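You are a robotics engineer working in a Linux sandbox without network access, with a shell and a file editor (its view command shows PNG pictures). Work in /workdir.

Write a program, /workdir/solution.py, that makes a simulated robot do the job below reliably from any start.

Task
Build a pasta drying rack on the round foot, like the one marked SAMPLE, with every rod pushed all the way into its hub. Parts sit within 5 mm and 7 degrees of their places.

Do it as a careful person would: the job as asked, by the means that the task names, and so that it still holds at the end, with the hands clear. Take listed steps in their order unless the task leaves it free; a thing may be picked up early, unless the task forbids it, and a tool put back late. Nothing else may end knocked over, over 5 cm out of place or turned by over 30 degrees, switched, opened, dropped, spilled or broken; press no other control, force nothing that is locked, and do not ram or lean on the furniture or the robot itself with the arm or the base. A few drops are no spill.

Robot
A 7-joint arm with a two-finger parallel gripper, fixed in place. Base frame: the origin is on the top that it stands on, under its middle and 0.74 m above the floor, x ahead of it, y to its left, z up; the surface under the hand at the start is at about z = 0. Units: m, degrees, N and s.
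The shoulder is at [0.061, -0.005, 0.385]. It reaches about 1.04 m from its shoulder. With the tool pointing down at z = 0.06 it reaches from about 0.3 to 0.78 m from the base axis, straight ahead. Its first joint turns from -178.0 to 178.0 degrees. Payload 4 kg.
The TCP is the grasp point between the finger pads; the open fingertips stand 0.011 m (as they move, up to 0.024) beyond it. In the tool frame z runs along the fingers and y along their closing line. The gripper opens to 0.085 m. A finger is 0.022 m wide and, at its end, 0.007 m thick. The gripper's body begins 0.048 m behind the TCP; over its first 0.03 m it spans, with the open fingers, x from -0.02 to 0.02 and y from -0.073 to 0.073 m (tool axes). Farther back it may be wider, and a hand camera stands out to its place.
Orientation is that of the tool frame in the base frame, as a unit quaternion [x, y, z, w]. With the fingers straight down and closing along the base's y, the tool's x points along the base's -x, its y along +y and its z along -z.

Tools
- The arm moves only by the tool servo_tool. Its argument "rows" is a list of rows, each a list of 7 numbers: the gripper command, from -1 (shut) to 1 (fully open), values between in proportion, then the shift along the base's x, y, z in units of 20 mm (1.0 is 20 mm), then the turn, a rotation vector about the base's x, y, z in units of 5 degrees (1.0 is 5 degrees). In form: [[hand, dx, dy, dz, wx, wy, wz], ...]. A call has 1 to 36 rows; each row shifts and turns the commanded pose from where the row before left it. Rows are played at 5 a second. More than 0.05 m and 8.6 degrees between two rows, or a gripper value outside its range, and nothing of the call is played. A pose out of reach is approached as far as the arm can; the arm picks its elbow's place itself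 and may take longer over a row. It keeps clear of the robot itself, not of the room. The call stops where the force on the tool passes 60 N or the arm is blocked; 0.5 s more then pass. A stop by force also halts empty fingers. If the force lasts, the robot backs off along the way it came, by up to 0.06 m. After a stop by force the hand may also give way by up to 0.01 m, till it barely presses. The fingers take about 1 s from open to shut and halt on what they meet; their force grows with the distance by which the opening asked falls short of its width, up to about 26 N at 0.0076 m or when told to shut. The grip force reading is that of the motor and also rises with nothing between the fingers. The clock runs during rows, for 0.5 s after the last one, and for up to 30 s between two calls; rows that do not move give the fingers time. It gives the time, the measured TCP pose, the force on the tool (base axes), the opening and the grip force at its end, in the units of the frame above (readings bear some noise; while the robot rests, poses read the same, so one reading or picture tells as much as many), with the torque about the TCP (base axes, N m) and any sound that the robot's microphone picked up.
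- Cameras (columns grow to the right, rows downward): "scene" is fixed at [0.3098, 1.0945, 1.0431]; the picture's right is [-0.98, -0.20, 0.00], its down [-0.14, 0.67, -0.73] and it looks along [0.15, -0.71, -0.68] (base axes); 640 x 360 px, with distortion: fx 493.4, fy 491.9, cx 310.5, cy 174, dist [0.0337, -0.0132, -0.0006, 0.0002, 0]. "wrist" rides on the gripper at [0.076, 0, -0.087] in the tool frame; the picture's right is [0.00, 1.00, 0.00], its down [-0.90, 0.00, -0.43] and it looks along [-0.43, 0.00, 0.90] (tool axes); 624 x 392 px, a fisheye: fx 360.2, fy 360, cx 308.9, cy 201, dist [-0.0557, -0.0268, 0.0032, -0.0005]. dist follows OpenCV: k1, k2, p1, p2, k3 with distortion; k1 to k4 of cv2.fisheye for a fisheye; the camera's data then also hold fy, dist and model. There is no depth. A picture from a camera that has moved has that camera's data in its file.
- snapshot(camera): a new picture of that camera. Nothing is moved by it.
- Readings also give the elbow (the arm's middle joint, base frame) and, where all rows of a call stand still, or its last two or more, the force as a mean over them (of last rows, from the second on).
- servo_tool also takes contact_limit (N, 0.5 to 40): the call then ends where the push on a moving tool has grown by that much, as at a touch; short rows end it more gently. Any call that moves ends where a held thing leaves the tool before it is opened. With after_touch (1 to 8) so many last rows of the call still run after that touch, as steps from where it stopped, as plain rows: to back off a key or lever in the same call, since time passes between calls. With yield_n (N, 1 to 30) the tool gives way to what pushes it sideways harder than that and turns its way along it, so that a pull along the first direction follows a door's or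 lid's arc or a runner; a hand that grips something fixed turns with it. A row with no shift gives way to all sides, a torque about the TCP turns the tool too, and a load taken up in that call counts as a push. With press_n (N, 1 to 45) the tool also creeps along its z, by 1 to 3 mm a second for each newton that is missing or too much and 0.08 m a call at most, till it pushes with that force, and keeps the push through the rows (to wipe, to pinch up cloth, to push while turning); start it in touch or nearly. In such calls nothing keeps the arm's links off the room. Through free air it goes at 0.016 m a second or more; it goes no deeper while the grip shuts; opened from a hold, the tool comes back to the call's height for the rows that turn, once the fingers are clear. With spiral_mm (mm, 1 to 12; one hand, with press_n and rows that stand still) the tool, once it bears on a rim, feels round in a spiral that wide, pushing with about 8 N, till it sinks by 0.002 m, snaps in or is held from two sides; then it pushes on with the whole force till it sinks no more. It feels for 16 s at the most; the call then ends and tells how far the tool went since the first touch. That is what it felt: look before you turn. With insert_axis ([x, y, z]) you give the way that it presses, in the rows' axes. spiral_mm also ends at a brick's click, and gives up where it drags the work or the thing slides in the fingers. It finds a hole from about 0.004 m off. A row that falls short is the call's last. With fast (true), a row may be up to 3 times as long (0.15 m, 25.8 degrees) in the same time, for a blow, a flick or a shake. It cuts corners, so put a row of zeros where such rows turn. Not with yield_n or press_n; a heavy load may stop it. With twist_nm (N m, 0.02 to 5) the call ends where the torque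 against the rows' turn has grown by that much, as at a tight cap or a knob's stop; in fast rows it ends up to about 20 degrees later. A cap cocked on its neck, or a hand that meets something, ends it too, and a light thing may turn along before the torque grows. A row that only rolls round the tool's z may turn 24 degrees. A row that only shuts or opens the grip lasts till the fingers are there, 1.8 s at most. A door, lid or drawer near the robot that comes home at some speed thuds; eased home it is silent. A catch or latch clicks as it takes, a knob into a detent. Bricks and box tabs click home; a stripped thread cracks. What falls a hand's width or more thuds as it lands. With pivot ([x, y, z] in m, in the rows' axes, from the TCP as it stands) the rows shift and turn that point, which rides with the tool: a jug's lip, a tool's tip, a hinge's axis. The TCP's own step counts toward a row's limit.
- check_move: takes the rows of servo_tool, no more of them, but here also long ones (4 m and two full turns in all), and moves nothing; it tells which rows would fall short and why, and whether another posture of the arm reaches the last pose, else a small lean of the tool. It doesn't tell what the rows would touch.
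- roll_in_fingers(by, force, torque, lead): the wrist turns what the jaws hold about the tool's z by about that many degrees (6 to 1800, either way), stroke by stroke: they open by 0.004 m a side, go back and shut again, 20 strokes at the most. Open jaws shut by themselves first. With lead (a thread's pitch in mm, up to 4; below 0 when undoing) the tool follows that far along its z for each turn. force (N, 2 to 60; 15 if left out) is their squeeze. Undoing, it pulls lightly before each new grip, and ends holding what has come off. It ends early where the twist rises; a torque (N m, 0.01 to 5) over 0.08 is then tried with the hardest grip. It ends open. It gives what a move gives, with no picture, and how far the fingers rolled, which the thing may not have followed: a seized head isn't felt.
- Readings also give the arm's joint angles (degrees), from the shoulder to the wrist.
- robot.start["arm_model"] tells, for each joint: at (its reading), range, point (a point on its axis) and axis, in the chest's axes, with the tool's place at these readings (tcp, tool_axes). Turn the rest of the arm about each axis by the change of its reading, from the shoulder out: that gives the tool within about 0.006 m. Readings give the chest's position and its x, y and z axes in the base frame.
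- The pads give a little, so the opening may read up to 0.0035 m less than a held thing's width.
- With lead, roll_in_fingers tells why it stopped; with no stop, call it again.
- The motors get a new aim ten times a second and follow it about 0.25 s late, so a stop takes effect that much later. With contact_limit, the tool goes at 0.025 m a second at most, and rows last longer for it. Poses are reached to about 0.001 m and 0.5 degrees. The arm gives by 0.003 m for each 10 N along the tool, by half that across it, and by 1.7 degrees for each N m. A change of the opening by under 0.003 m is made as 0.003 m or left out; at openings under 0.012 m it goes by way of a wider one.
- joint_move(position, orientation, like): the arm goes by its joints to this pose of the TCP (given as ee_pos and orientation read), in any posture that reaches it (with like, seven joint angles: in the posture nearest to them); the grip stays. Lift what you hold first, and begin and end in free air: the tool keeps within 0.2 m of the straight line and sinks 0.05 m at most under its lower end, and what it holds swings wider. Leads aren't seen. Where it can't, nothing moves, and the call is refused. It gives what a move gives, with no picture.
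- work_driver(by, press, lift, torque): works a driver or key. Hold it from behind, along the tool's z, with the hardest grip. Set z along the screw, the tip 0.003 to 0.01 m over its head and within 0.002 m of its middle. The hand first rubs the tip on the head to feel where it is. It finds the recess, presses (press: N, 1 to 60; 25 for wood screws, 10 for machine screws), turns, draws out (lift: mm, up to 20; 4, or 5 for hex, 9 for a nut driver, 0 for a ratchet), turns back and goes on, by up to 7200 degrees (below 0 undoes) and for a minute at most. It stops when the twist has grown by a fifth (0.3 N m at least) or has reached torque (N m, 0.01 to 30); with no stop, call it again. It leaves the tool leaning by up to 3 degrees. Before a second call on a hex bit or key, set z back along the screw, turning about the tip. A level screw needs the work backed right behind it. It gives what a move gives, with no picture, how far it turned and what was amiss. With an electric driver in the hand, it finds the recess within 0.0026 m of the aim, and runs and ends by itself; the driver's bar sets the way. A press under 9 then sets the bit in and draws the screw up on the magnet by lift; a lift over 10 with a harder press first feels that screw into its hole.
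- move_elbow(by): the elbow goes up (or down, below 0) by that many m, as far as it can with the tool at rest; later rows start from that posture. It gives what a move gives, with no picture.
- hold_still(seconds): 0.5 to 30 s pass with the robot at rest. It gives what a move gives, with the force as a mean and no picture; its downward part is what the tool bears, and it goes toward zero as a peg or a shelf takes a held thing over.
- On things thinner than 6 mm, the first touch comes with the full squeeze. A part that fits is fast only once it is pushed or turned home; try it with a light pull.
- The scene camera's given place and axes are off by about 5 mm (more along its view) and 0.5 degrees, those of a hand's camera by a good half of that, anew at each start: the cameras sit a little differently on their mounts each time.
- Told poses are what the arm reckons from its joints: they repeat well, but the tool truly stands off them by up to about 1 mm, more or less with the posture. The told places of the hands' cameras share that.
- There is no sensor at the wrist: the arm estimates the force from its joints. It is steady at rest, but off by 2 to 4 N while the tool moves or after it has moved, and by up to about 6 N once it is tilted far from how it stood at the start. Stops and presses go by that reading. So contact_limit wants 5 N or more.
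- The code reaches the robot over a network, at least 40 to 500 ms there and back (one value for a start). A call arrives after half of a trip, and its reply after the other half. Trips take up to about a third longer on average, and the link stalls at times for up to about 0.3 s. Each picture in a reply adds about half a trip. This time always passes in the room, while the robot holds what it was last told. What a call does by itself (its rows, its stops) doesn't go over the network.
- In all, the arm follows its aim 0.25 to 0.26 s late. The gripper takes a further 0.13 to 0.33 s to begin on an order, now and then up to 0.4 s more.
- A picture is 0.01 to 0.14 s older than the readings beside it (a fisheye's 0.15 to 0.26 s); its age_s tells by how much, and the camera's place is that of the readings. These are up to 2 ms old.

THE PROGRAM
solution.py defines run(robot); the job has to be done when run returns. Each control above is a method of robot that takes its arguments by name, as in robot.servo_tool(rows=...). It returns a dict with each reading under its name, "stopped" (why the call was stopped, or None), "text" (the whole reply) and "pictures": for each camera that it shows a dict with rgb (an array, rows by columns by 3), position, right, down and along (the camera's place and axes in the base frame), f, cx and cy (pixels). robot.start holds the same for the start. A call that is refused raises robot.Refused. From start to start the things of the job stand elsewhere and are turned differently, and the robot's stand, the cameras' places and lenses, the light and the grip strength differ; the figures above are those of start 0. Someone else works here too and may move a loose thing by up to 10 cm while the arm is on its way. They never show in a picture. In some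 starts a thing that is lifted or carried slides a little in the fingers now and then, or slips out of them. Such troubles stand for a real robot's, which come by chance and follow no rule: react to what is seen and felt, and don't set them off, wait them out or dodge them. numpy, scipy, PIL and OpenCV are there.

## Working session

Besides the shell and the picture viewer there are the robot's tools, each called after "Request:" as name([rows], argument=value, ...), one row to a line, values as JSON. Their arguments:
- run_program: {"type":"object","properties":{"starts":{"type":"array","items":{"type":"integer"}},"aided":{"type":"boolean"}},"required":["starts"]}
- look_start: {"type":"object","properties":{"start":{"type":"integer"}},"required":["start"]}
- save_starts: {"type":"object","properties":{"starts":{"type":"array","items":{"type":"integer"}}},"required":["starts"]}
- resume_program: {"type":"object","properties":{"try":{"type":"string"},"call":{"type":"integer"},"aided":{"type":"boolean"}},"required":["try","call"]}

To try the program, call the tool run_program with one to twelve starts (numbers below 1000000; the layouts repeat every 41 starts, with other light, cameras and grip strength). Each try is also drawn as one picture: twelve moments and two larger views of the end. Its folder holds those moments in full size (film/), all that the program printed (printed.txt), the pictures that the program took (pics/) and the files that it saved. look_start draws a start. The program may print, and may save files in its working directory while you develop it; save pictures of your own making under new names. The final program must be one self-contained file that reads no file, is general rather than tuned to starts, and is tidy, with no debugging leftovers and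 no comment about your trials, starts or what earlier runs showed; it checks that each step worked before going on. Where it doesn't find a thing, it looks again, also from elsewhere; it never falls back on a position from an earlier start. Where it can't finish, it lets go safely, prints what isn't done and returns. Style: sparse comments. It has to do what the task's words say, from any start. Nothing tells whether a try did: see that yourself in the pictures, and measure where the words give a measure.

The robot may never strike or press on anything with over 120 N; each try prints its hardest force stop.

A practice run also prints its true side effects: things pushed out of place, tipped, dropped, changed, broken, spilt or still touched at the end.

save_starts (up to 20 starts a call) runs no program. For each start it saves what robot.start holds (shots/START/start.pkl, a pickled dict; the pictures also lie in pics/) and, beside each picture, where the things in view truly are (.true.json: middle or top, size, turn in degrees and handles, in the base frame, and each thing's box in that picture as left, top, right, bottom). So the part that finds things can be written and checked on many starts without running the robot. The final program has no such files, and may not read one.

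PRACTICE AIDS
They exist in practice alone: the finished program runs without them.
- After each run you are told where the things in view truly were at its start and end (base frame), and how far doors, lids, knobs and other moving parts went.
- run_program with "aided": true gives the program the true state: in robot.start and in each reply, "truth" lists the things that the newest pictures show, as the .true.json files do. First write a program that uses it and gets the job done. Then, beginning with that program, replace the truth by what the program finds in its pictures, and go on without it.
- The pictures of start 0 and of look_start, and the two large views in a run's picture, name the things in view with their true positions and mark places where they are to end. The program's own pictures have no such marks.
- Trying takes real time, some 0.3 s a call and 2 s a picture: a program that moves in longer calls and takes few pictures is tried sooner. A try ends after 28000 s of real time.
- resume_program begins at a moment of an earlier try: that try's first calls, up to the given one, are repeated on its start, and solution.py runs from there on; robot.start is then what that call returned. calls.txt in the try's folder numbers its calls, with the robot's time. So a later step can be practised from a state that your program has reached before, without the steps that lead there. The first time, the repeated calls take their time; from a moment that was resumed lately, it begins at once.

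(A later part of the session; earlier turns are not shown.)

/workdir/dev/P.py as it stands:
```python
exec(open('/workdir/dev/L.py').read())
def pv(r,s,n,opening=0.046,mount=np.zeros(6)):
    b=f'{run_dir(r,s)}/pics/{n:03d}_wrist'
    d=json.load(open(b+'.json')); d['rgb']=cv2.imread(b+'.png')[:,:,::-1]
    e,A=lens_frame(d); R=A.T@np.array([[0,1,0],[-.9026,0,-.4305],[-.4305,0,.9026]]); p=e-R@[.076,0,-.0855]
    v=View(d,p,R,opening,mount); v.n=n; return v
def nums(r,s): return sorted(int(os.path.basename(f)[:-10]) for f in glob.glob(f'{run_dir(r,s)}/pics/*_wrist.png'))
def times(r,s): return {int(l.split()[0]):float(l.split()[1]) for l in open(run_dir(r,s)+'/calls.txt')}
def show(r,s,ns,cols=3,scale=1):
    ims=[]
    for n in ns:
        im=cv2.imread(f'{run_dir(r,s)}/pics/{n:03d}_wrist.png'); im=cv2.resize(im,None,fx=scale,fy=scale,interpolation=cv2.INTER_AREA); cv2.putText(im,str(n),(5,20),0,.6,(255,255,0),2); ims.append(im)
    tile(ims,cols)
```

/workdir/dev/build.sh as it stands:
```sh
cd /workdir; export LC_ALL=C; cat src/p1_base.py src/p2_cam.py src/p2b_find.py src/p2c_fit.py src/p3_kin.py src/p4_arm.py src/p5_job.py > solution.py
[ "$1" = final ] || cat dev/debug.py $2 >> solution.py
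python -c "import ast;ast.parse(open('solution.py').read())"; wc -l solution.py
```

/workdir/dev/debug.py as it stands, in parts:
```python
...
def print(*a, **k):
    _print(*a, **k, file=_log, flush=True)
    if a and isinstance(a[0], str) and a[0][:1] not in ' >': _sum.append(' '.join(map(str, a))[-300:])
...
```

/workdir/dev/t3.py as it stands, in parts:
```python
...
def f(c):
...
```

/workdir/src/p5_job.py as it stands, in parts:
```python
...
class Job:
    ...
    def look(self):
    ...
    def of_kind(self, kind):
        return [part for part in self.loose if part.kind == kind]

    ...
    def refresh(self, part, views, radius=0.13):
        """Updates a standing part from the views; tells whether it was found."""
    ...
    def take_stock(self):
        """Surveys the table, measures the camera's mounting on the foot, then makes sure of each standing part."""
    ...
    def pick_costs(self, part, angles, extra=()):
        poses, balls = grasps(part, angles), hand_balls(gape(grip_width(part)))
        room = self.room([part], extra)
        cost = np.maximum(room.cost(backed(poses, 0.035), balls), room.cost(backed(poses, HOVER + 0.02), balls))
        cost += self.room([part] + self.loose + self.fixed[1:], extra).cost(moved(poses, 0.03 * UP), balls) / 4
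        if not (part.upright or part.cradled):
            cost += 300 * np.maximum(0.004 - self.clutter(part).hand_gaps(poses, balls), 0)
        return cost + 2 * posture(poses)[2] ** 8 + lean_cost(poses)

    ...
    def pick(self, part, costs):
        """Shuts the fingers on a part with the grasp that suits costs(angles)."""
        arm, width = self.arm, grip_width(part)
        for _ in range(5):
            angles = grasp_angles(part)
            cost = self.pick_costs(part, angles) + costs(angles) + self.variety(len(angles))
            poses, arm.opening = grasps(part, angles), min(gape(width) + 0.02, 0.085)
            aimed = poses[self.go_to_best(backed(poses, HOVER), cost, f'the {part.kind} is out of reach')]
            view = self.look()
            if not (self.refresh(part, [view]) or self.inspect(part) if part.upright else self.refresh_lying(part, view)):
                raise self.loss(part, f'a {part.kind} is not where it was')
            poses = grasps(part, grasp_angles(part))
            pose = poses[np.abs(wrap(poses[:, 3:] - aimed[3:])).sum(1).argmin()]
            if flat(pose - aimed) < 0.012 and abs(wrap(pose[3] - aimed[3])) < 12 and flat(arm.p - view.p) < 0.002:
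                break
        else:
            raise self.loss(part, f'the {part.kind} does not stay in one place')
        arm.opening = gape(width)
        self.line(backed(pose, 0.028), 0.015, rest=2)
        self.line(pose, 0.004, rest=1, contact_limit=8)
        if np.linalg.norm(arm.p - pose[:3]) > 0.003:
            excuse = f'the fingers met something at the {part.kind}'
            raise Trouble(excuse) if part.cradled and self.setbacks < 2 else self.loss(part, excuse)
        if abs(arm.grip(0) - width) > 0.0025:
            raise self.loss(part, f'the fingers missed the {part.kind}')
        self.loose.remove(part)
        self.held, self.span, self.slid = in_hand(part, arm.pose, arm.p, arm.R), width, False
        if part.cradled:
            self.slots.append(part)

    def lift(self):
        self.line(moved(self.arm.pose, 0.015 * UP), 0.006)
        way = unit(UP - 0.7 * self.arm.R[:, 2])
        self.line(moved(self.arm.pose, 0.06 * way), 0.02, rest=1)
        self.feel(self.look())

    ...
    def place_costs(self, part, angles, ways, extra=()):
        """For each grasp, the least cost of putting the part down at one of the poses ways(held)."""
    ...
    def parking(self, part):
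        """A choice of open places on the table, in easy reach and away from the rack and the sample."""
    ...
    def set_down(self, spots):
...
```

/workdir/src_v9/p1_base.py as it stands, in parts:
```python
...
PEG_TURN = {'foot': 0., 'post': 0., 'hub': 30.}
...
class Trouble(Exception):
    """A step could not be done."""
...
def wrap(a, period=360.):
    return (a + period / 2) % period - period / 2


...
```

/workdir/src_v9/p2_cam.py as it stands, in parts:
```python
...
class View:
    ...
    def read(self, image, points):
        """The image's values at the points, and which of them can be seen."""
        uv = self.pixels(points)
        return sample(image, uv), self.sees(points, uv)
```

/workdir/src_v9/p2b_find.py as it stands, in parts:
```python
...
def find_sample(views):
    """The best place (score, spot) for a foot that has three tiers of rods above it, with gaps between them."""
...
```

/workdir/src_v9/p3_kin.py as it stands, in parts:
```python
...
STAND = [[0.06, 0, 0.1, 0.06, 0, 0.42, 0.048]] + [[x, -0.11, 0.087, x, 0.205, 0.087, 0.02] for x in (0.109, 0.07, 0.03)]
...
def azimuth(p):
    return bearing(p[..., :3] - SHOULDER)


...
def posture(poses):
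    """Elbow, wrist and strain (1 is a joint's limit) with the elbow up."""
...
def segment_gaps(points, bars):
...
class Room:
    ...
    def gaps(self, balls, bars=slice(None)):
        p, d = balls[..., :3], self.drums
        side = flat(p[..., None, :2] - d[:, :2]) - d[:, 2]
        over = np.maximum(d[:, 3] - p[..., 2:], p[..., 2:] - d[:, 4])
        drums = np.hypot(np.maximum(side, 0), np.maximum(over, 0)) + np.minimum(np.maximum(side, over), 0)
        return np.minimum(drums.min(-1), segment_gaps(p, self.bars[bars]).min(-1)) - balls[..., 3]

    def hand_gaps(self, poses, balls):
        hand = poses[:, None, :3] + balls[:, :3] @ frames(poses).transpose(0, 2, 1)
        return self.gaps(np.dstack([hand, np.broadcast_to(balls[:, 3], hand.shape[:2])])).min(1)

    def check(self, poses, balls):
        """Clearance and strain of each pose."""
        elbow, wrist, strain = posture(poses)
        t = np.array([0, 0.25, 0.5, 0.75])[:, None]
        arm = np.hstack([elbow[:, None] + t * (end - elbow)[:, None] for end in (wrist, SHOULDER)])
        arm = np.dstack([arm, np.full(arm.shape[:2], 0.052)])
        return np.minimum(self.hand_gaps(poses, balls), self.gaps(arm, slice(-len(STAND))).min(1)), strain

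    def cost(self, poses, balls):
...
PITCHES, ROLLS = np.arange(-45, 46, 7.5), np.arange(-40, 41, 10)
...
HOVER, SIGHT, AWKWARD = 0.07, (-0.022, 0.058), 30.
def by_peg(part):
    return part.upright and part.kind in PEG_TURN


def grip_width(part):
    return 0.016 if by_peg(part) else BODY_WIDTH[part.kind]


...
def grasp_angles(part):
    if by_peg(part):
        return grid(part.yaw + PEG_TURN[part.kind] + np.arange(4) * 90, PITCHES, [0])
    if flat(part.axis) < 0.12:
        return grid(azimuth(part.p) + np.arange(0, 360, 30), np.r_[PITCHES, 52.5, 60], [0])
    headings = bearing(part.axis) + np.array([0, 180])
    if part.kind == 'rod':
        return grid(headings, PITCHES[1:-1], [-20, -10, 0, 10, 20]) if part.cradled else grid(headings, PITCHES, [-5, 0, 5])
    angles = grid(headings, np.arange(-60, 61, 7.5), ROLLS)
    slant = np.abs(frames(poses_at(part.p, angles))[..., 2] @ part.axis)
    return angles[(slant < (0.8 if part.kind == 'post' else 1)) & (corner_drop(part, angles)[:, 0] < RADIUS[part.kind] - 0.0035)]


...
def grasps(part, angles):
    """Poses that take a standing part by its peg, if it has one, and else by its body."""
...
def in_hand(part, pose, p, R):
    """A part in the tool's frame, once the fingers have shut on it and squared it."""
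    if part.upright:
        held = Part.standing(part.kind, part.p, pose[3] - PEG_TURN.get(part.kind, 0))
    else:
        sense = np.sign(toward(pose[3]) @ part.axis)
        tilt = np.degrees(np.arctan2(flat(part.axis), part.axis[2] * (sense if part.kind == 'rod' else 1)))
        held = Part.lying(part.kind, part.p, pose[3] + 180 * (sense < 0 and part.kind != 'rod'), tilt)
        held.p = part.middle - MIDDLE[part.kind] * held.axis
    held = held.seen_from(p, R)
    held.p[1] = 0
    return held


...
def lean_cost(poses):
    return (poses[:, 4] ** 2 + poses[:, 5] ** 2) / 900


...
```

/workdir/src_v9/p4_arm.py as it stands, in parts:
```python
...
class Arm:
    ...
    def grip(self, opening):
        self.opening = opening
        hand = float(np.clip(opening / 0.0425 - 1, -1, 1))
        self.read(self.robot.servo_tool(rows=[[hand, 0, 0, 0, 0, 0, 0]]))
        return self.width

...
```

```bash
cd /workdir && sed -n 40,72p src/p2b_find.py
```

```text
def table_spots(step):
    spots = grid(np.arange(-0.5, 1.1, step), np.arange(-0.9, 1.0, step), [0])
    return spots[(flat(spots - SHOULDER) < 1.02) & (flat(spots - SHOULDER) > 0.1)]


def find_standing(kind, views, count=1, taken=(), around=None):
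    """The best places (score, spot) for a kind of part, away from the taken (spot, radius)."""
    size = RADIUS.get(kind, 0.082)
    step = 0.004 if size < 0.05 else 0.006
    spots = table_spots(step)
    if around is not None:
        spots = spots[flat(spots - around[0]) < around[1]]
    for spot, radius in taken:
        spots = spots[flat(spots - spot) > radius + size - 0.008]
    votes = np.zeros(len(spots))
    for view in views:
        inland, seen = view.read(view.inland, spots + 0.02 * UP)
        inland = inland * np.linalg.norm(spots - view.eye, axis=1) / view.lens['f'] / size
        votes += seen * np.where((inland > 0.3) & (inland < 2.2), 1, -0.9)
    spots, found = spots[votes > 0], []
    scores = likeness(kind, views, spots) if len(spots) else []
    while len(found) < count and len(spots):
        close = spots[np.argmax(scores)] + grid(*[np.linspace(-step, step, 9)] * 2, [0])
        fine = likeness(kind, views, close)
        found.append((fine.max(), close[fine > fine.max() - 0.01].mean(0)))
        keep = flat(spots - found[-1][1]) > 2 * size - 0.008
        spots, scores = spots[keep], scores[keep]
    return found


def share_of(views, name, points):
```

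```bash
cd /workdir && python - <<'E'
exec(open('dev/P.py').read())
N=nums(59,40); print(N[:24]); V=[pv(59,40,n,.085) for n in N[:20]]
for v in V: print(v.n,v.p,azimuth(v.p).round())
print(find_sample(V[1:9]),find_sample(V[1:10]))
E
```

```text
[]
(0, None) (0, None)
```

```bash
cd /workdir && ls -d runs/*_start40 runs/*_start81; ls runs/059_start40 runs/059_start40/pics | head -20
```

```text
runs/059_start40
runs/059_start40:
calls.txt
film.png
printed.txt
solution.pyls: cannot access 'runs/*_start81': No such file or directory
ls: cannot access 'runs/059_start40/pics': No such file or directory
```

```bash
cd /workdir && df -h . | tail -1; time python dev/full.py "[(k,s,0) for s in range(5) for k in range(40)]" 2>&1 | cut -c1-220
```

```text
/dev/vda        252G   17G   65G  21% /
Still running in the background as job /tmp/bash_jobs.1000/a4878d6bfc2c (pid 7148).
```

```bash
cat /tmp/bash_jobs.1000/a4878d6bfc2c/stdout; cd /workdir; (python dev/full.py "[(k,s,1) for s in range(10,18) for k in range(40)]" > moves0.txt 2>&1 &) ; sleep 560; cut -c1-240 moves0.txt
```

```text
/dev/vda        252G   17G   65G  21% /
(27, 1, 0) False  8 ['the hub is out of reach.'] [(1, None)] 1 10
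(27, 3, 0) False  8 ['the hub is out of reach.'] [(1, None)] 1 11
ok 198 / 200 picks 19.8 t 6.3
(16, 10, 1) False hub[0.268 0.024 0.   ] az7 r0.21 sample0.46 rack0.26 n4 8 ['the hub is out of reach.'] [(4, None)] 13 10
(16, 12, 1) False hub[0.293 0.039 0.   ] az9 r0.24 sample0.45 rack0.23 n4 8 ['the hub is out of reach.'] [(4, None)] 13 9
```

```bash
cd /workdir; for i in $(seq 56); do grep -q "^ok" moves0.txt && break; sleep 10; done; cut -c1-240 moves0.txt
```

```text
(16, 10, 1) False hub[0.268 0.024 0.   ] az7 r0.21 sample0.46 rack0.26 n4 8 ['the hub is out of reach.'] [(4, None)] 13 10
(16, 12, 1) False hub[0.293 0.039 0.   ] az9 r0.24 sample0.45 rack0.23 n4 8 ['the hub is out of reach.'] [(4, None)] 13 9
(27, 14, 1) False hub[-0.107  0.27   0.   ] az122 r0.32 sample0.77 rack0.50 n0 7 ['the hub is out of reach.'] [(1, None)] 1 11
(38, 14, 1) False post[ 0.354 -0.378  0.   ] az-52 r0.48 sample0.20 rack0.28 n0 7 ['the post is out of reach.'] [(1, None)] 1 4
(13, 15, 1) False knob[ 0.566 -0.44   0.   ] az-41 r0.67 sample0.21 rack0.28 n12 7 ['the knob is out of reach.'] [(5, None)] 17 8
(27, 15, 1) False  8 ['the hub is out of reach.'] [(1, None)] 1 11
(38, 16, 1) False post[ 0.331 -0.364  0.   ] az-53 r0.45 sample0.18 rack0.28 n0 7 ['the post is out of reach.'] [(1, None)] 1 4
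(25, 17, 1) False post[ 0.399 -0.087  0.   ] az-14 r0.35 sample0.18 rack0.35 n0 7 ['the post is out of reach.'] [(1, None)] 4 7
ok 312 / 320 picks 19.75 t 6.5
```

```bash
cd /workdir && python - <<'E'
def sub(f,a,b):
    s=open(f).read(); assert s.count(a)==1,(a,s.count(a)); open(f,'w').write(s.replace(a,b))
K,J='src/p3_kin.py','src/p5_job.py'
sub(K,'''        arm = np.dstack([arm, np.full(arm.shape[:2], 0.052)])
        return np.minimum(self.hand_gaps(poses, balls), self.gaps(arm, slice(-len(STAND))).min(1)), strain
''','''        gaps = self.gaps(np.dstack([arm, np.full(arm.shape[:2], 0.052)]), slice(1, -len(STAND)))
        # The arm needs less room at the robot's own mast, which its elbow dodges by itself.
        gaps = np.minimum(gaps, segment_gaps(arm, self.bars[:1])[..., 0] - 0.04)
        return np.minimum(self.hand_gaps(poses, balls), gaps.min(1)), strain
''')
E
F="[(16,10,1),(16,12,1),(27,14,1),(38,14,1),(13,15,1),(38,16,1),(25,17,1),(27,1,0),(27,3,0)]"; python dev/full.py "$F" | cut -c1-200
cp src/p3_kin.py /tmp/p3.py
for st in 45 30; do sed -i "s/PEG_TURN\[part.kind\] + np.arange(4) \* 90, PITCHES/PEG_TURN[part.kind] + np.arange(0, 360, $st), PITCHES/" src/p3_kin.py; echo step $st; python dev/full.py "$F" | cut -c1-200; cp /tmp/p3.py src/p3_kin.py; done
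```

```text
(16, 10, 1) False  8 ['zero-size array to reduction operation minimum which has no identity.'] [(0, None)] 0 0
(16, 12, 1) False  8 ['zero-size array to reduction operation minimum which has no identity.'] [(0, None)] 0 0
(27, 14, 1) False  8 ['zero-size array to reduction operation minimum which has no identity.'] [(0, None)] 0 0
(38, 14, 1) False  8 ['zero-size array to reduction operation minimum which has no identity.'] [(0, None)] 0 0
(13, 15, 1) False  8 ['zero-size array to reduction operation minimum which has no identity.'] [(0, None)] 0 0
(38, 16, 1) False  8 ['zero-size array to reduction operation minimum which has no identity.'] [(0, None)] 0 0
(25, 17, 1) False  8 ['zero-size array to reduction operation minimum which has no identity.'] [(0, None)] 0 0
(27, 1, 0) False  8 ['zero-size array to reduction operation minimum which has no identity.'] [(0, None)] 0 0
(27, 3, 0) False  8 ['zero-size array to reduction operation minimum which has no identity.'] [(0, None)] 0 0
ok 0 / 9 picks nan t 0.0
step 45
(16, 10, 1) False  8 ['zero-size array to reduction operation minimum which has no identity.'] [(0, None)] 0 0
(16, 12, 1) False  8 ['zero-size array to reduction operation minimum which has no identity.'] [(0, None)] 0 0
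(27, 14, 1) False  8 ['zero-size array to reduction operation minimum which has no identity.'] [(0, None)] 0 0
(38, 14, 1) False  8 ['zero-size array to reduction operation minimum which has no identity.'] [(0, None)] 0 0
(13, 15, 1) False  8 ['zero-size array to reduction operation minimum which has no identity.'] [(0, None)] 0 0
(38, 16, 1) False  8 ['zero-size array to reduction operation minimum which has no identity.'] [(0, None)] 0 0
(25, 17, 1) False  8 ['zero-size array to reduction operation minimum which has no identity.'] [(0, None)] 0 0
(27, 1, 0) False  8 ['zero-size array to reduction operation minimum which has no identity.'] [(0, None)] 0 0
(27, 3, 0) False  8 ['zero-size array to reduction operation minimum which has no identity.'] [(0, None)] 0 0
ok 0 / 9 picks nan t 0.0
step 30
(16, 10, 1) False  8 ['zero-size array to reduction operation minimum which has no identity.'] [(0, None)] 0 0
(16, 12, 1) False  8 ['zero-size array to reduction operation minimum which has no identity.'] [(0, None)] 0 0
(27, 14, 1) False  8 ['zero-size array to reduction operation minimum which has no identity.'] [(0, None)] 0 0
(38, 14, 1) False  8 ['zero-size array to reduction operation minimum which has no identity.'] [(0, None)] 0 0
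(13, 15, 1) False  8 ['zero-size array to reduction operation minimum which has no identity.'] [(0, None)] 0 0
(38, 16, 1) False  8 ['zero-size array to reduction operation minimum which has no identity.'] [(0, None)] 0 0
(25, 17, 1) False  8 ['zero-size array to reduction operation minimum which has no identity.'] [(0, None)] 0 0
(27, 1, 0) False  8 ['zero-size array to reduction operation minimum which has no identity.'] [(0, None)] 0 0
(27, 3, 0) False  8 ['zero-size array to reduction operation minimum which has no identity.'] [(0, None)] 0 0
ok 0 / 9 picks nan t 0.0
numpy/_core/fromnumeric.py:3860: RuntimeWarning: Mean of empty slice.
  return _methods._mean(a, axis=axis, dtype=dtype,
numpy/_core/_methods.py:144: RuntimeWarning: invalid value encountered in scalar divide
  ret = ret.dtype.type(ret / rcount)
numpy/_core/fromnumeric.py:3860: RuntimeWarning: Mean of empty slice.
  return _methods._mean(a, axis=axis, dtype=dtype,
numpy/_core/_methods.py:144: RuntimeWarning: invalid value encountered in scalar divide
  ret = ret.dtype.type(ret / rcount)
numpy/_core/fromnumeric.py:3860: RuntimeWarning: Mean of empty slice.
  return _methods._mean(a, axis=axis, dtype=dtype,
numpy/_core/_methods.py:144: RuntimeWarning: invalid value encountered in scalar divide
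  ret = ret.dtype.type(ret / rcount)
```

```bash
cd /workdir && python - <<'E' 2>&1 | tail -20
exec(open('dev/full.py').read())
j=Full(16,10,1); j.take_stock()
E
diff src/p3_kin.py src_v9/p3_kin.py
```

```text
107,110c107,108
<         gaps = self.gaps(np.dstack([arm, np.full(arm.shape[:2], 0.052)]), slice(1, -len(STAND)))
<         # The arm needs less room at the robot's own mast, which its elbow dodges by itself.
<         gaps = np.minimum(gaps, segment_gaps(arm, self.bars[:1])[..., 0] - 0.04)
<         return np.minimum(self.hand_gaps(poses, balls), gaps.min(1)), strain
---
>         arm = np.dstack([arm, np.full(arm.shape[:2], 0.052)])
>         return np.minimum(self.hand_gaps(poses, balls), self.gaps(arm, slice(-len(STAND))).min(1)), strain
```

```bash
cd /workdir && sed -i 's/segment_gaps(p, self.bars\[bars\]).min(-1))/segment_gaps(p, self.bars[bars]).min(-1, initial=np.inf))/' src/p3_kin.py
F="[(16,10,1),(16,12,1),(27,14,1),(38,14,1),(13,15,1),(38,16,1),(25,17,1),(27,1,0),(27,3,0)]"; python dev/full.py "$F" | cut -c1-200
cp src/p3_kin.py /tmp/p3.py
for st in 45 30; do sed -i "s/PEG_TURN\[part.kind\] + np.arange(4) \* 90, PITCHES/PEG_TURN[part.kind] + np.arange(0, 360, $st), PITCHES/" src/p3_kin.py; echo step $st; python dev/full.py "$F" | cut -c1-200; cp /tmp/p3.py src/p3_kin.py; done
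```

```text
(16, 10, 1) False hub[0.268 0.024 0.   ] az7 r0.21 sample0.46 rack0.26 n4 8 ['the hub is out of reach.'] [(4, None)] 13 9
(16, 12, 1) False hub[0.293 0.039 0.   ] az9 r0.24 sample0.45 rack0.23 n4 8 ['the hub is out of reach.'] [(4, None)] 13 10
(27, 14, 1) False hub[-0.107  0.27   0.   ] az122 r0.32 sample0.77 rack0.50 n8 7 ['the hub is out of reach.'] [(4, None)] 12 5
(38, 14, 1) False post[ 0.354 -0.378  0.   ] az-52 r0.48 sample0.20 rack0.28 n0 7 ['the post is out of reach.'] [(1, None)] 1 4
(13, 15, 1) False knob[ 0.566 -0.44   0.   ] az-41 r0.67 sample0.21 rack0.28 n12 7 ['the knob is out of reach.'] [(5, None)] 17 8
(38, 16, 1) False post[ 0.331 -0.364  0.   ] az-53 r0.45 sample0.18 rack0.28 n0 7 ['the post is out of reach.'] [(1, None)] 1 4
(25, 17, 1) False post[ 0.399 -0.087  0.   ] az-14 r0.35 sample0.18 rack0.35 n0 7 ['the post is out of reach.'] [(1, None)] 4 7
(27, 1, 0) True  0 [] [] 18 4
(27, 3, 0) True  0 [] [] 18 3
ok 2 / 9 picks 18.0 t 6.0
step 45
(16, 10, 1) True hub[0.268 0.024 0.   ] az7 r0.21 sample0.46 rack0.26 n4 0 [] [] 19 6
(16, 12, 1) True hub[0.293 0.039 0.   ] az9 r0.24 sample0.45 rack0.23 n4 0 [] [] 19 6
(27, 14, 1) True hub[-0.107  0.27   0.   ] az122 r0.32 sample0.77 rack0.50 n8 0 [] [] 18 4
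(38, 14, 1) True post[ 0.354 -0.378  0.   ] az-52 r0.48 sample0.20 rack0.28 n0 0 [] [] 18 3
(13, 15, 1) False knob[ 0.566 -0.44   0.   ] az-41 r0.67 sample0.21 rack0.28 n12 7 ['the knob is out of reach.'] [(5, None)] 17 8
(38, 16, 1) False post[ 0.331 -0.364  0.   ] az-53 r0.45 sample0.18 rack0.28 n0 7 ['the post is out of reach.'] [(1, None)] 1 4
(25, 17, 1) False post[ 0.399 -0.087  0.   ] az-14 r0.35 sample0.18 rack0.35 n0 7 ['the post is out of reach.'] [(1, None)] 4 8
(27, 1, 0) True  0 [] [] 18 4
(27, 3, 0) True  0 [] [] 18 3
ok 6 / 9 picks 18.33 t 5.1
step 30
(16, 10, 1) True hub[0.268 0.024 0.   ] az7 r0.21 sample0.46 rack0.26 n4 0 [] [] 19 6
(16, 12, 1) True hub[0.293 0.039 0.   ] az9 r0.24 sample0.45 rack0.23 n4 0 [] [] 19 10
(27, 14, 1) True hub[-0.107  0.27   0.   ] az122 r0.32 sample0.77 rack0.50 n8 0 [] [] 18 3
(38, 14, 1) True post[ 0.354 -0.378  0.   ] az-52 r0.48 sample0.20 rack0.28 n0 0 [] [] 18 3
(13, 15, 1) True knob[ 0.566 -0.44   0.   ] az-41 r0.67 sample0.21 rack0.28 n12 0 [] [] 18 8
(38, 16, 1) False post[ 0.331 -0.364  0.   ] az-53 r0.45 sample0.18 rack0.28 n0 7 ['the post is out of reach.'] [(1, None)] 1 4
(25, 17, 1) False post[ 0.399 -0.087  0.   ] az-14 r0.35 sample0.18 rack0.35 n0 7 ['the post is out of reach.'] [(1, None)] 4 8
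(27, 1, 0) True  0 [] [] 18 4
(27, 3, 0) True  0 [] [] 18 3
ok 7 / 9 picks 18.29 t 5.4
```

```bash
cd /workdir && python - <<'E'
def sub(f,a,b):
    s=open(f).read(); assert s.count(a)==1,(a,s.count(a)); open(f,'w').write(s.replace(a,b))
K,J='src/p3_kin.py','src/p5_job.py'
sub(K,'''def grip_width(part):''','''def cornerwise(part, headings):
    """Tells whether the fingers would pinch the part's peg by two corners, which only serves to move it aside."""
    return by_peg(part) & (np.abs(wrap(headings - part.yaw - PEG_TURN.get(part.kind, 0), 90)) > 22.5)


def grip_width(part):''')
sub(K,"PEG_TURN[part.kind] + np.arange(4) * 90, PITCHES, [0])","PEG_TURN[part.kind] + np.arange(8) * 45, np.r_[-60, PITCHES, 60], [0])")
sub(K,"pose[3] - PEG_TURN.get(part.kind, 0))","pose[3] - PEG_TURN.get(part.kind, 0) - 45 * cornerwise(part, pose[3]))")
sub(J,"return cost + 2 * posture(poses)[2] ** 8 + lean_cost(poses)","return cost + 2 * posture(poses)[2] ** 8 + lean_cost(poses) + 2 * AWKWARD * cornerwise(part, angles[:, 0])")
sub(J,'''            view = self.look()
            if not (self.refresh(part, [view]) or''','''            view, by_corners = self.look(), cornerwise(part, aimed[3])
            if not (self.refresh(part, [view]) or''')
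sub(J,'''            poses = grasps(part, grasp_angles(part))
            pose = poses[''','''            poses = grasps(part, grasp_angles(part))
            poses = poses[cornerwise(part, poses[:, 3]) == by_corners]
            pose = poses[''')
sub(J,"if abs(arm.grip(0) - width) > 0.0025:","if not -0.0025 < arm.grip(0) - width < 0.0025 + 0.006 * by_corners:")
E
F="[(16,10,1),(16,12,1),(27,14,1),(38,14,1),(13,15,1),(38,16,1),(25,17,1),(27,1,0),(27,3,0)]"; python dev/full.py "$F" | cut -c1-200; cat dev/x.py; cat dev/drop.py
```

```text
(16, 10, 1) True hub[0.268 0.024 0.   ] az7 r0.21 sample0.46 rack0.26 n4 0 [] [] 20 13
(16, 12, 1) True hub[0.293 0.039 0.   ] az9 r0.24 sample0.45 rack0.23 n4 0 [] [] 20 8
(27, 14, 1) True hub[-0.107  0.27   0.   ] az122 r0.32 sample0.77 rack0.50 n8 0 [] [] 19 6
(38, 14, 1) True post[ 0.354 -0.378  0.   ] az-52 r0.48 sample0.20 rack0.28 n0 0 [] [] 19 5
(13, 15, 1) False knob[ 0.566 -0.44   0.   ] az-41 r0.67 sample0.21 rack0.28 n12 7 ['the knob is out of reach.'] [(5, None)] 17 8
(38, 16, 1) False post[ 0.331 -0.364  0.   ] az-53 r0.45 sample0.18 rack0.28 n0 7 ['the post is out of reach.'] [(1, None)] 1 4
(25, 17, 1) False post[ 0.399 -0.087  0.   ] az-14 r0.35 sample0.18 rack0.35 n0 7 ['the post is out of reach.'] [(1, None)] 4 8
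(27, 1, 0) True  0 [] [] 18 4
(27, 3, 0) True  0 [] [] 18 3
ok 6 / 9 picks 19.0 t 6.6
exec(open('/workdir/dev/restore.py').read())
def run(robot):
    j = restore(_Spy(robot), '/workdir/dev/st101/s.pkl')
    try:
        j.recover()
        while j.pending(): j.attempt(j.advance)
        j.attempt(j.finish)
    except Exception: print(traceback.format_exc()[-900:])
    print('END', j.pending()); _print(' | '.join(_sum)[-900:])

_rng = [None]; _due = [None]; _count = [0]
_P = {'rod': 0.08, 'post': 0.35, 'hub': 0.5, 'knob': 0.5, 'foot': 0.3}
def _lift(self, f=Job.lift):
    if _rng[0] is None: _rng[0] = np.random.default_rng(int(self.robot.start['pictures']['wrist']['rgb'].sum()))
    _due[0] = _rng[0].integers(3, 36) if _rng[0].random() < _P[self.held.kind] and self.setbacks < 2 else None
    f(self)
Job.lift = _lift
def _play2(self, poses, rest=0, f=Arm.play, **o):
    if _due[0] is None or not _J[0].held or o: return f(self, poses, rest, **o)
    if _due[0] >= len(poses):
        _due[0] -= len(poses); return f(self, poses, rest, **o)
    k, _due[0], real = _due[0], None, self.robot
    class R:
        def servo_tool(s, rows):
            for r in rows[k:]: r[0] = min((_J[0].span + 0.03) / 0.0425 - 1, 1)
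            real.servo_tool(rows=rows[:k + 3] + [[rows[-1][0], 0, 0, 0, 0, 0, 0]] * 2)
            o = real.servo_tool(rows=[[-1, 0, 0, 0, 0, 0, 0]]); o['stopped'] = 'injected'; return o
    print(f' INJECT {_J[0].held.kind} call {_T[1]}'); self.robot = R()
    try: return f(self, poses, rest, **o)
    finally: self.robot = real
Arm.play = _play2
```

```bash
cd /workdir && sed -i 's/np.arange(8) \* 45, np.r_\[-60, PITCHES, 60\], \[0\])/np.arange(8) * 45, PITCHES, [0])/' src/p3_kin.py && cat > dev/x2.py <<'E'

def _clear(self, f=Job.clear_site):
    if not hasattr(self, 'todo'):
        self.todo = list(zip(self.of_kind('post') + self.of_kind('hub'), (30, 0, 30, 45)))
    while self.todo:
        part, pitch = self.todo.pop(0)
        spots = self.parking(part)
        self.pick(part, lambda a: self.place_costs(part, a, functools.partial(table_poses, spots)) - 200 * cornerwise(part, a[:, 0]) + np.abs(np.abs(a[:, 1]) - pitch))
        self.lift()
        print(' CORNER', part.kind, self.arm.width)
        self.set_down(spots)
    f(self)
Job.clear_site = _clear
def _advance(self, f=Job.advance):
    if len(self.stack) > 2: self.bumps = 9; raise Trouble('enough')
    f(self)
Job.advance = _advance
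E
bash dev/build.sh dbg dev/x2.py
```

```text
2114 solution.py
```

Request:
run_program(starts=[109,16,38,20], aided=true)

```text
start 109: the program ran to its end; ended at 391 s after 181 calls; force stops 0; side effects: none; picture: runs/064_start109/film.png
truly, at the start (base frame, m): round rack foot middle [0.386, 0.239, 0.02], turned 117.0 degrees; rack post middle [0.261, 0.067, 0.083], turned 175.0 degrees; rack hub middle [0.398, 0.434, 0.031], turned 132.0 degrees; drying rod middle [0.718, 0.155, 0.018], turned 143.0 degrees; drying rod middle [0.694, 0.173, 0.018], turned 143.0 degrees; drying rod middle [0.669, 0.192, 0.018], turned 143.0 degrees; drying rod middle [0.643, 0.211, 0.018], turned 143.0 degrees; rack hub middle [-0.017, 0.257, 0.031], turned -122.0 degrees; drying rod middle [0.617, 0.23, 0.018], turned 143.0 degrees; drying rod middle [0.592, 0.25, 0.018], turned 143.0 degrees; drying rod middle [0.246, 0.493, 0.018], turned 169.0 degrees; drying rod middle [0.215, 0.499, 0.018], turned 169.0 degrees; rack hub middle [0.061, 0.359, 0.031], turned -47.0 degrees; drying rod middle [0.183, 0.505, 0.018], turned 169.0 degrees; drying rod middle [0.152, 0.511, 0.018], turned 169.0 degrees; drying rod middle [0.12, 0.518, 0.018], turned 169.0 degrees
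truly, at the end (base frame, m): round rack foot middle [0.386, 0.239, 0.02], turned 118.0 degrees; rack post middle [0.386, 0.239, 0.107], turned 118.0 degrees; rack hub middle [0.385, 0.239, 0.205], turned 118.0 degrees; drying rod middle [0.718, 0.155, 0.018], turned 143.0 degrees; drying rod middle [0.694, 0.173, 0.018], turned 143.0 degrees; drying rod middle [0.669, 0.192, 0.018], turned 143.0 degrees; drying rod middle [0.643, 0.211, 0.018], turned 143.0 degrees; rack hub middle [0.13, 0.3, 0.031], turned -131.0 degrees; drying rod middle [0.617, 0.23, 0.018], turned 143.0 degrees; drying rod middle [0.592, 0.25, 0.018], turned 143.0 degrees; drying rod middle [0.246, 0.493, 0.018], turned 169.0 degrees; drying rod middle [0.215, 0.499, 0.018], turned 169.0 degrees; rack hub middle [0.078, 0.368, 0.031], turned -43.0 degrees; drying rod middle [0.183, 0.505, 0.018], turned 169.0 degrees; drying rod middle [0.152, 0.511, 0.018], turned 169.0 degrees; drying rod middle [0.12, 0.518, 0.018], turned 169.0 degrees
the hub slipped. | the hub slipped. | enough. | Giving up: too many setbacks. | Not in place: a rod of hub 1, a rod of hub 1, a rod of hub 1, a rod of hub 1, hub, a rod of hub 2, a rod of hub 2, a rod of hub 2, a rod of hub 2, hub, a rod of hub 3, a rod of hub 3, a rod of hub 3, a rod of hub 3, knob. | END 390.8 pics 56

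start 16: the program ran to its end; ended at 563 s after 280 calls; force stops 0; side effects: none; picture: runs/064_start16/film.png
truly, at the start (base frame, m): round rack foot middle [0.485, 0.158, 0.02], turned 126.0 degrees; rack post middle [0.404, 0.304, 0.083], turned 51.0 degrees; rack hub middle [0.411, -0.025, 0.031], turned 101.0 degrees; drying rod middle [0.789, -0.12, 0.018], turned 118.0 degrees; drying rod middle [0.775, -0.094, 0.018], turned 118.0 degrees; drying rod middle [0.76, -0.065, 0.018], turned 118.0 degrees; drying rod middle [0.745, -0.037, 0.018], turned 118.0 degrees; rack hub middle [0.669, 0.183, 0.031], turned 110.0 degrees; drying rod middle [0.73, -0.009, 0.018], turned 118.0 degrees; drying rod middle [0.715, 0.02, 0.018], turned 118.0 degrees; drying rod middle [0.339, 0.361, 0.018], turned 124.0 degrees; drying rod middle [0.321, 0.388, 0.018], turned 124.0 degrees; rack hub middle [0.312, 0.085, 0.031], turned 135.0 degrees; drying rod middle [0.303, 0.414, 0.018], turned 124.0 degrees; drying rod middle [0.285, 0.441, 0.018], turned 124.0 degrees; drying rod middle [0.267, 0.467, 0.018], turned 124.0 degrees
truly, at the end (base frame, m): round rack foot middle [0.486, 0.157, 0.02], turned 126.0 degrees; rack post middle [0.486, 0.158, 0.107], turned -144.0 degrees; rack hub middle [0.7, 0.09, 0.031], turned 112.0 degrees; drying rod middle [0.789, -0.12, 0.018], turned 118.0 degrees; drying rod middle [0.775, -0.094, 0.018], turned 118.0 degrees; drying rod middle [0.76, -0.065, 0.018], turned 118.0 degrees; drying rod middle [0.745, -0.037, 0.018], turned 118.0 degrees; rack hub middle [0.52, 0.375, 0.031], turned 131.0 degrees; drying rod middle [0.73, -0.009, 0.018], turned 118.0 degrees; drying rod middle [0.715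, 0.02, 0.018], turned 118.0 degrees; drying rod middle [0.339, 0.361, 0.018], turned 124.0 degrees; drying rod middle [0.321, 0.388, 0.018], turned 124.0 degrees; rack hub middle [0.486, 0.158, 0.205], turned -54.0 degrees; drying rod middle [0.303, 0.414, 0.018], turned 124.0 degrees; drying rod middle [0.285, 0.441, 0.018], turned 124.0 degrees; drying rod middle [0.267, 0.467, 0.018], turned 124.0 degrees
the post slipped. | the post slipped. | the post slipped. | enough. | Giving up: too many setbacks. | Not in place: a rod of hub 1, a rod of hub 1, a rod of hub 1, a rod of hub 1, hub, a rod of hub 2, a rod of hub 2, a rod of hub 2, a rod of hub 2, hub, a rod of hub 3, a rod of hub 3, a rod of hub 3, a rod of hub 3, knob. | END 562.8 pics 80

start 38: the program ran to its end; ended at 316 s after 174 calls; force stops 0; side effects: none; picture: runs/064_start38/film.png
truly, at the start (base frame, m): round rack foot middle [0.487, -0.132, 0.02], turned 104.0 degrees; rack post middle [0.403, -0.36, 0.083], turned -145.0 degrees; rack hub middle [0.664, -0.144, 0.031], turned 157.0 degrees; drying rod middle [0.645, -0.443, 0.018], turned 110.0 degrees; drying rod middle [0.634, -0.415, 0.018], turned 110.0 degrees; drying rod middle [0.623, -0.385, 0.018], turned 110.0 degrees; drying rod middle [0.612, -0.355, 0.018], turned 110.0 degrees; rack hub middle [0.193, 0.07, 0.031], turned -136.0 degrees; drying rod middle [0.601, -0.325, 0.018], turned 110.0 degrees; drying rod middle [0.59, -0.295, 0.018], turned 110.0 degrees; drying rod middle [0.425, 0.144, 0.018], turned 71.0 degrees; drying rod middle [0.435, 0.174, 0.018], turned 71.0 degrees; rack hub middle [0.537, 0.051, 0.031], turned 128.0 degrees; drying rod middle [0.445, 0.205, 0.018], turned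 71.0 degrees; drying rod middle [0.455, 0.235, 0.018], turned 71.0 degrees; drying rod middle [0.465, 0.265, 0.018], turned 71.0 degrees
truly, at the end (base frame, m): round rack foot middle [0.487, -0.133, 0.02], turned 103.0 degrees; rack post middle [0.488, -0.132, 0.107], turned -166.0 degrees; rack hub middle [0.64, 0.15, 0.031], turned 178.0 degrees; drying rod middle [0.645, -0.443, 0.018], turned 110.0 degrees; drying rod middle [0.634, -0.415, 0.018], turned 110.0 degrees; drying rod middle [0.623, -0.385, 0.018], turned 110.0 degrees; drying rod middle [0.612, -0.355, 0.018], turned 110.0 degrees; rack hub middle [0.326, 0.09, 0.031], turned -147.0 degrees; drying rod middle [0.601, -0.325, 0.018], turned 110.0 degrees; drying rod middle [0.59, -0.295, 0.018], turned 110.0 degrees; drying rod middle [0.425, 0.144, 0.018], turned 71.0 degrees; drying rod middle [0.435, 0.174, 0.018], turned 71.0 degrees; rack hub middle [0.488, -0.133, 0.205], turned 104.0 degrees; drying rod middle [0.445, 0.205, 0.018], turned 71.0 degrees; drying rod middle [0.455, 0.235, 0.018], turned 71.0 degrees; drying rod middle [0.465, 0.265, 0.018], turned 71.0 degrees
the fingers missed the hub. | enough. | Giving up: too many setbacks. | Not in place: a rod of hub 1, a rod of hub 1, a rod of hub 1, a rod of hub 1, hub, a rod of hub 2, a rod of hub 2, a rod of hub 2, a rod of hub 2, hub, a rod of hub 3, a rod of hub 3, a rod of hub 3, a rod of hub 3, knob. | END 315.7 pics 52

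start 20: the program ran to its end; ended at 434 s after 222 calls; force stops 0; side effects: none; picture: runs/064_start20/film.png
truly, at the start (base frame, m): round rack foot middle [0.296, 0.254, 0.02], turned -35.0 degrees; rack post middle [0.478, 0.15, 0.083], turned 75.0 degrees; rack hub middle [0.453, 0.3, 0.031], turned 56.0 degrees; drying rod middle [0.645, -0.06, 0.018], turned 138.0 degrees; drying rod middle [0.623, -0.04, 0.018], turned 138.0 degrees; drying rod middle [0.599, -0.019, 0.018], turned 138.0 degrees; drying rod middle [0.575, 0.002, 0.018], turned 138.0 degrees; rack hub middle [0.387, 0.086, 0.031], turned 53.0 degrees; drying rod middle [0.551, 0.024, 0.018], turned 138.0 degrees; drying rod middle [0.527, 0.045, 0.018], turned 138.0 degrees; drying rod middle [0.187, 0.384, 0.018], turned 123.0 degrees; drying rod middle [0.17, 0.411, 0.018], turned 123.0 degrees; rack hub middle [0.031, 0.277, 0.031], turned -4.0 degrees; drying rod middle [0.152, 0.438, 0.018], turned 123.0 degrees; drying rod middle [0.135, 0.465, 0.018], turned 123.0 degrees; drying rod middle [0.117, 0.492, 0.018], turned 123.0 degrees
truly, at the end (base frame, m): round rack foot middle [0.31, 0.315, 0.02], turned -39.0 degrees; rack post middle [0.31, 0.315, 0.107], turned 50.0 degrees; rack hub middle [0.31, 0.315, 0.205], turned 51.0 degrees; drying rod middle [0.645, -0.06, 0.018], turned 138.0 degrees; drying rod middle [0.623, -0.04, 0.018], turned 138.0 degrees; drying rod middle [0.599, -0.019, 0.018], turned 138.0 degrees; drying rod middle [0.575, 0.002, 0.018], turned 138.0 degrees; rack hub middle [0.49, 0.12, 0.031], turned 49.0 degrees; drying rod middle [0.551, 0.024, 0.018], turned 138.0 degrees; drying rod middle [0.527, 0.045,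 0.018], turned 138.0 degrees; drying rod middle [0.187, 0.384, 0.018], turned 123.0 degrees; drying rod middle [0.17, 0.411, 0.018], turned 123.0 degrees; rack hub middle [0.235, 0.571, 0.031], turned -9.0 degrees; drying rod middle [0.152, 0.438, 0.018], turned 123.0 degrees; drying rod middle [0.135, 0.465, 0.018], turned 123.0 degrees; drying rod middle [0.117, 0.492, 0.018], turned 123.0 degrees
the hub slipped. | enough. | Giving up: too many setbacks. | Not in place: a rod of hub 1, a rod of hub 1, a rod of hub 1, a rod of hub 1, hub, a rod of hub 2, a rod of hub 2, a rod of hub 2, a rod of hub 2, hub, a rod of hub 3, a rod of hub 3, a rod of hub 3, a rod of hub 3, knob. | END 433.5 pics 65
```

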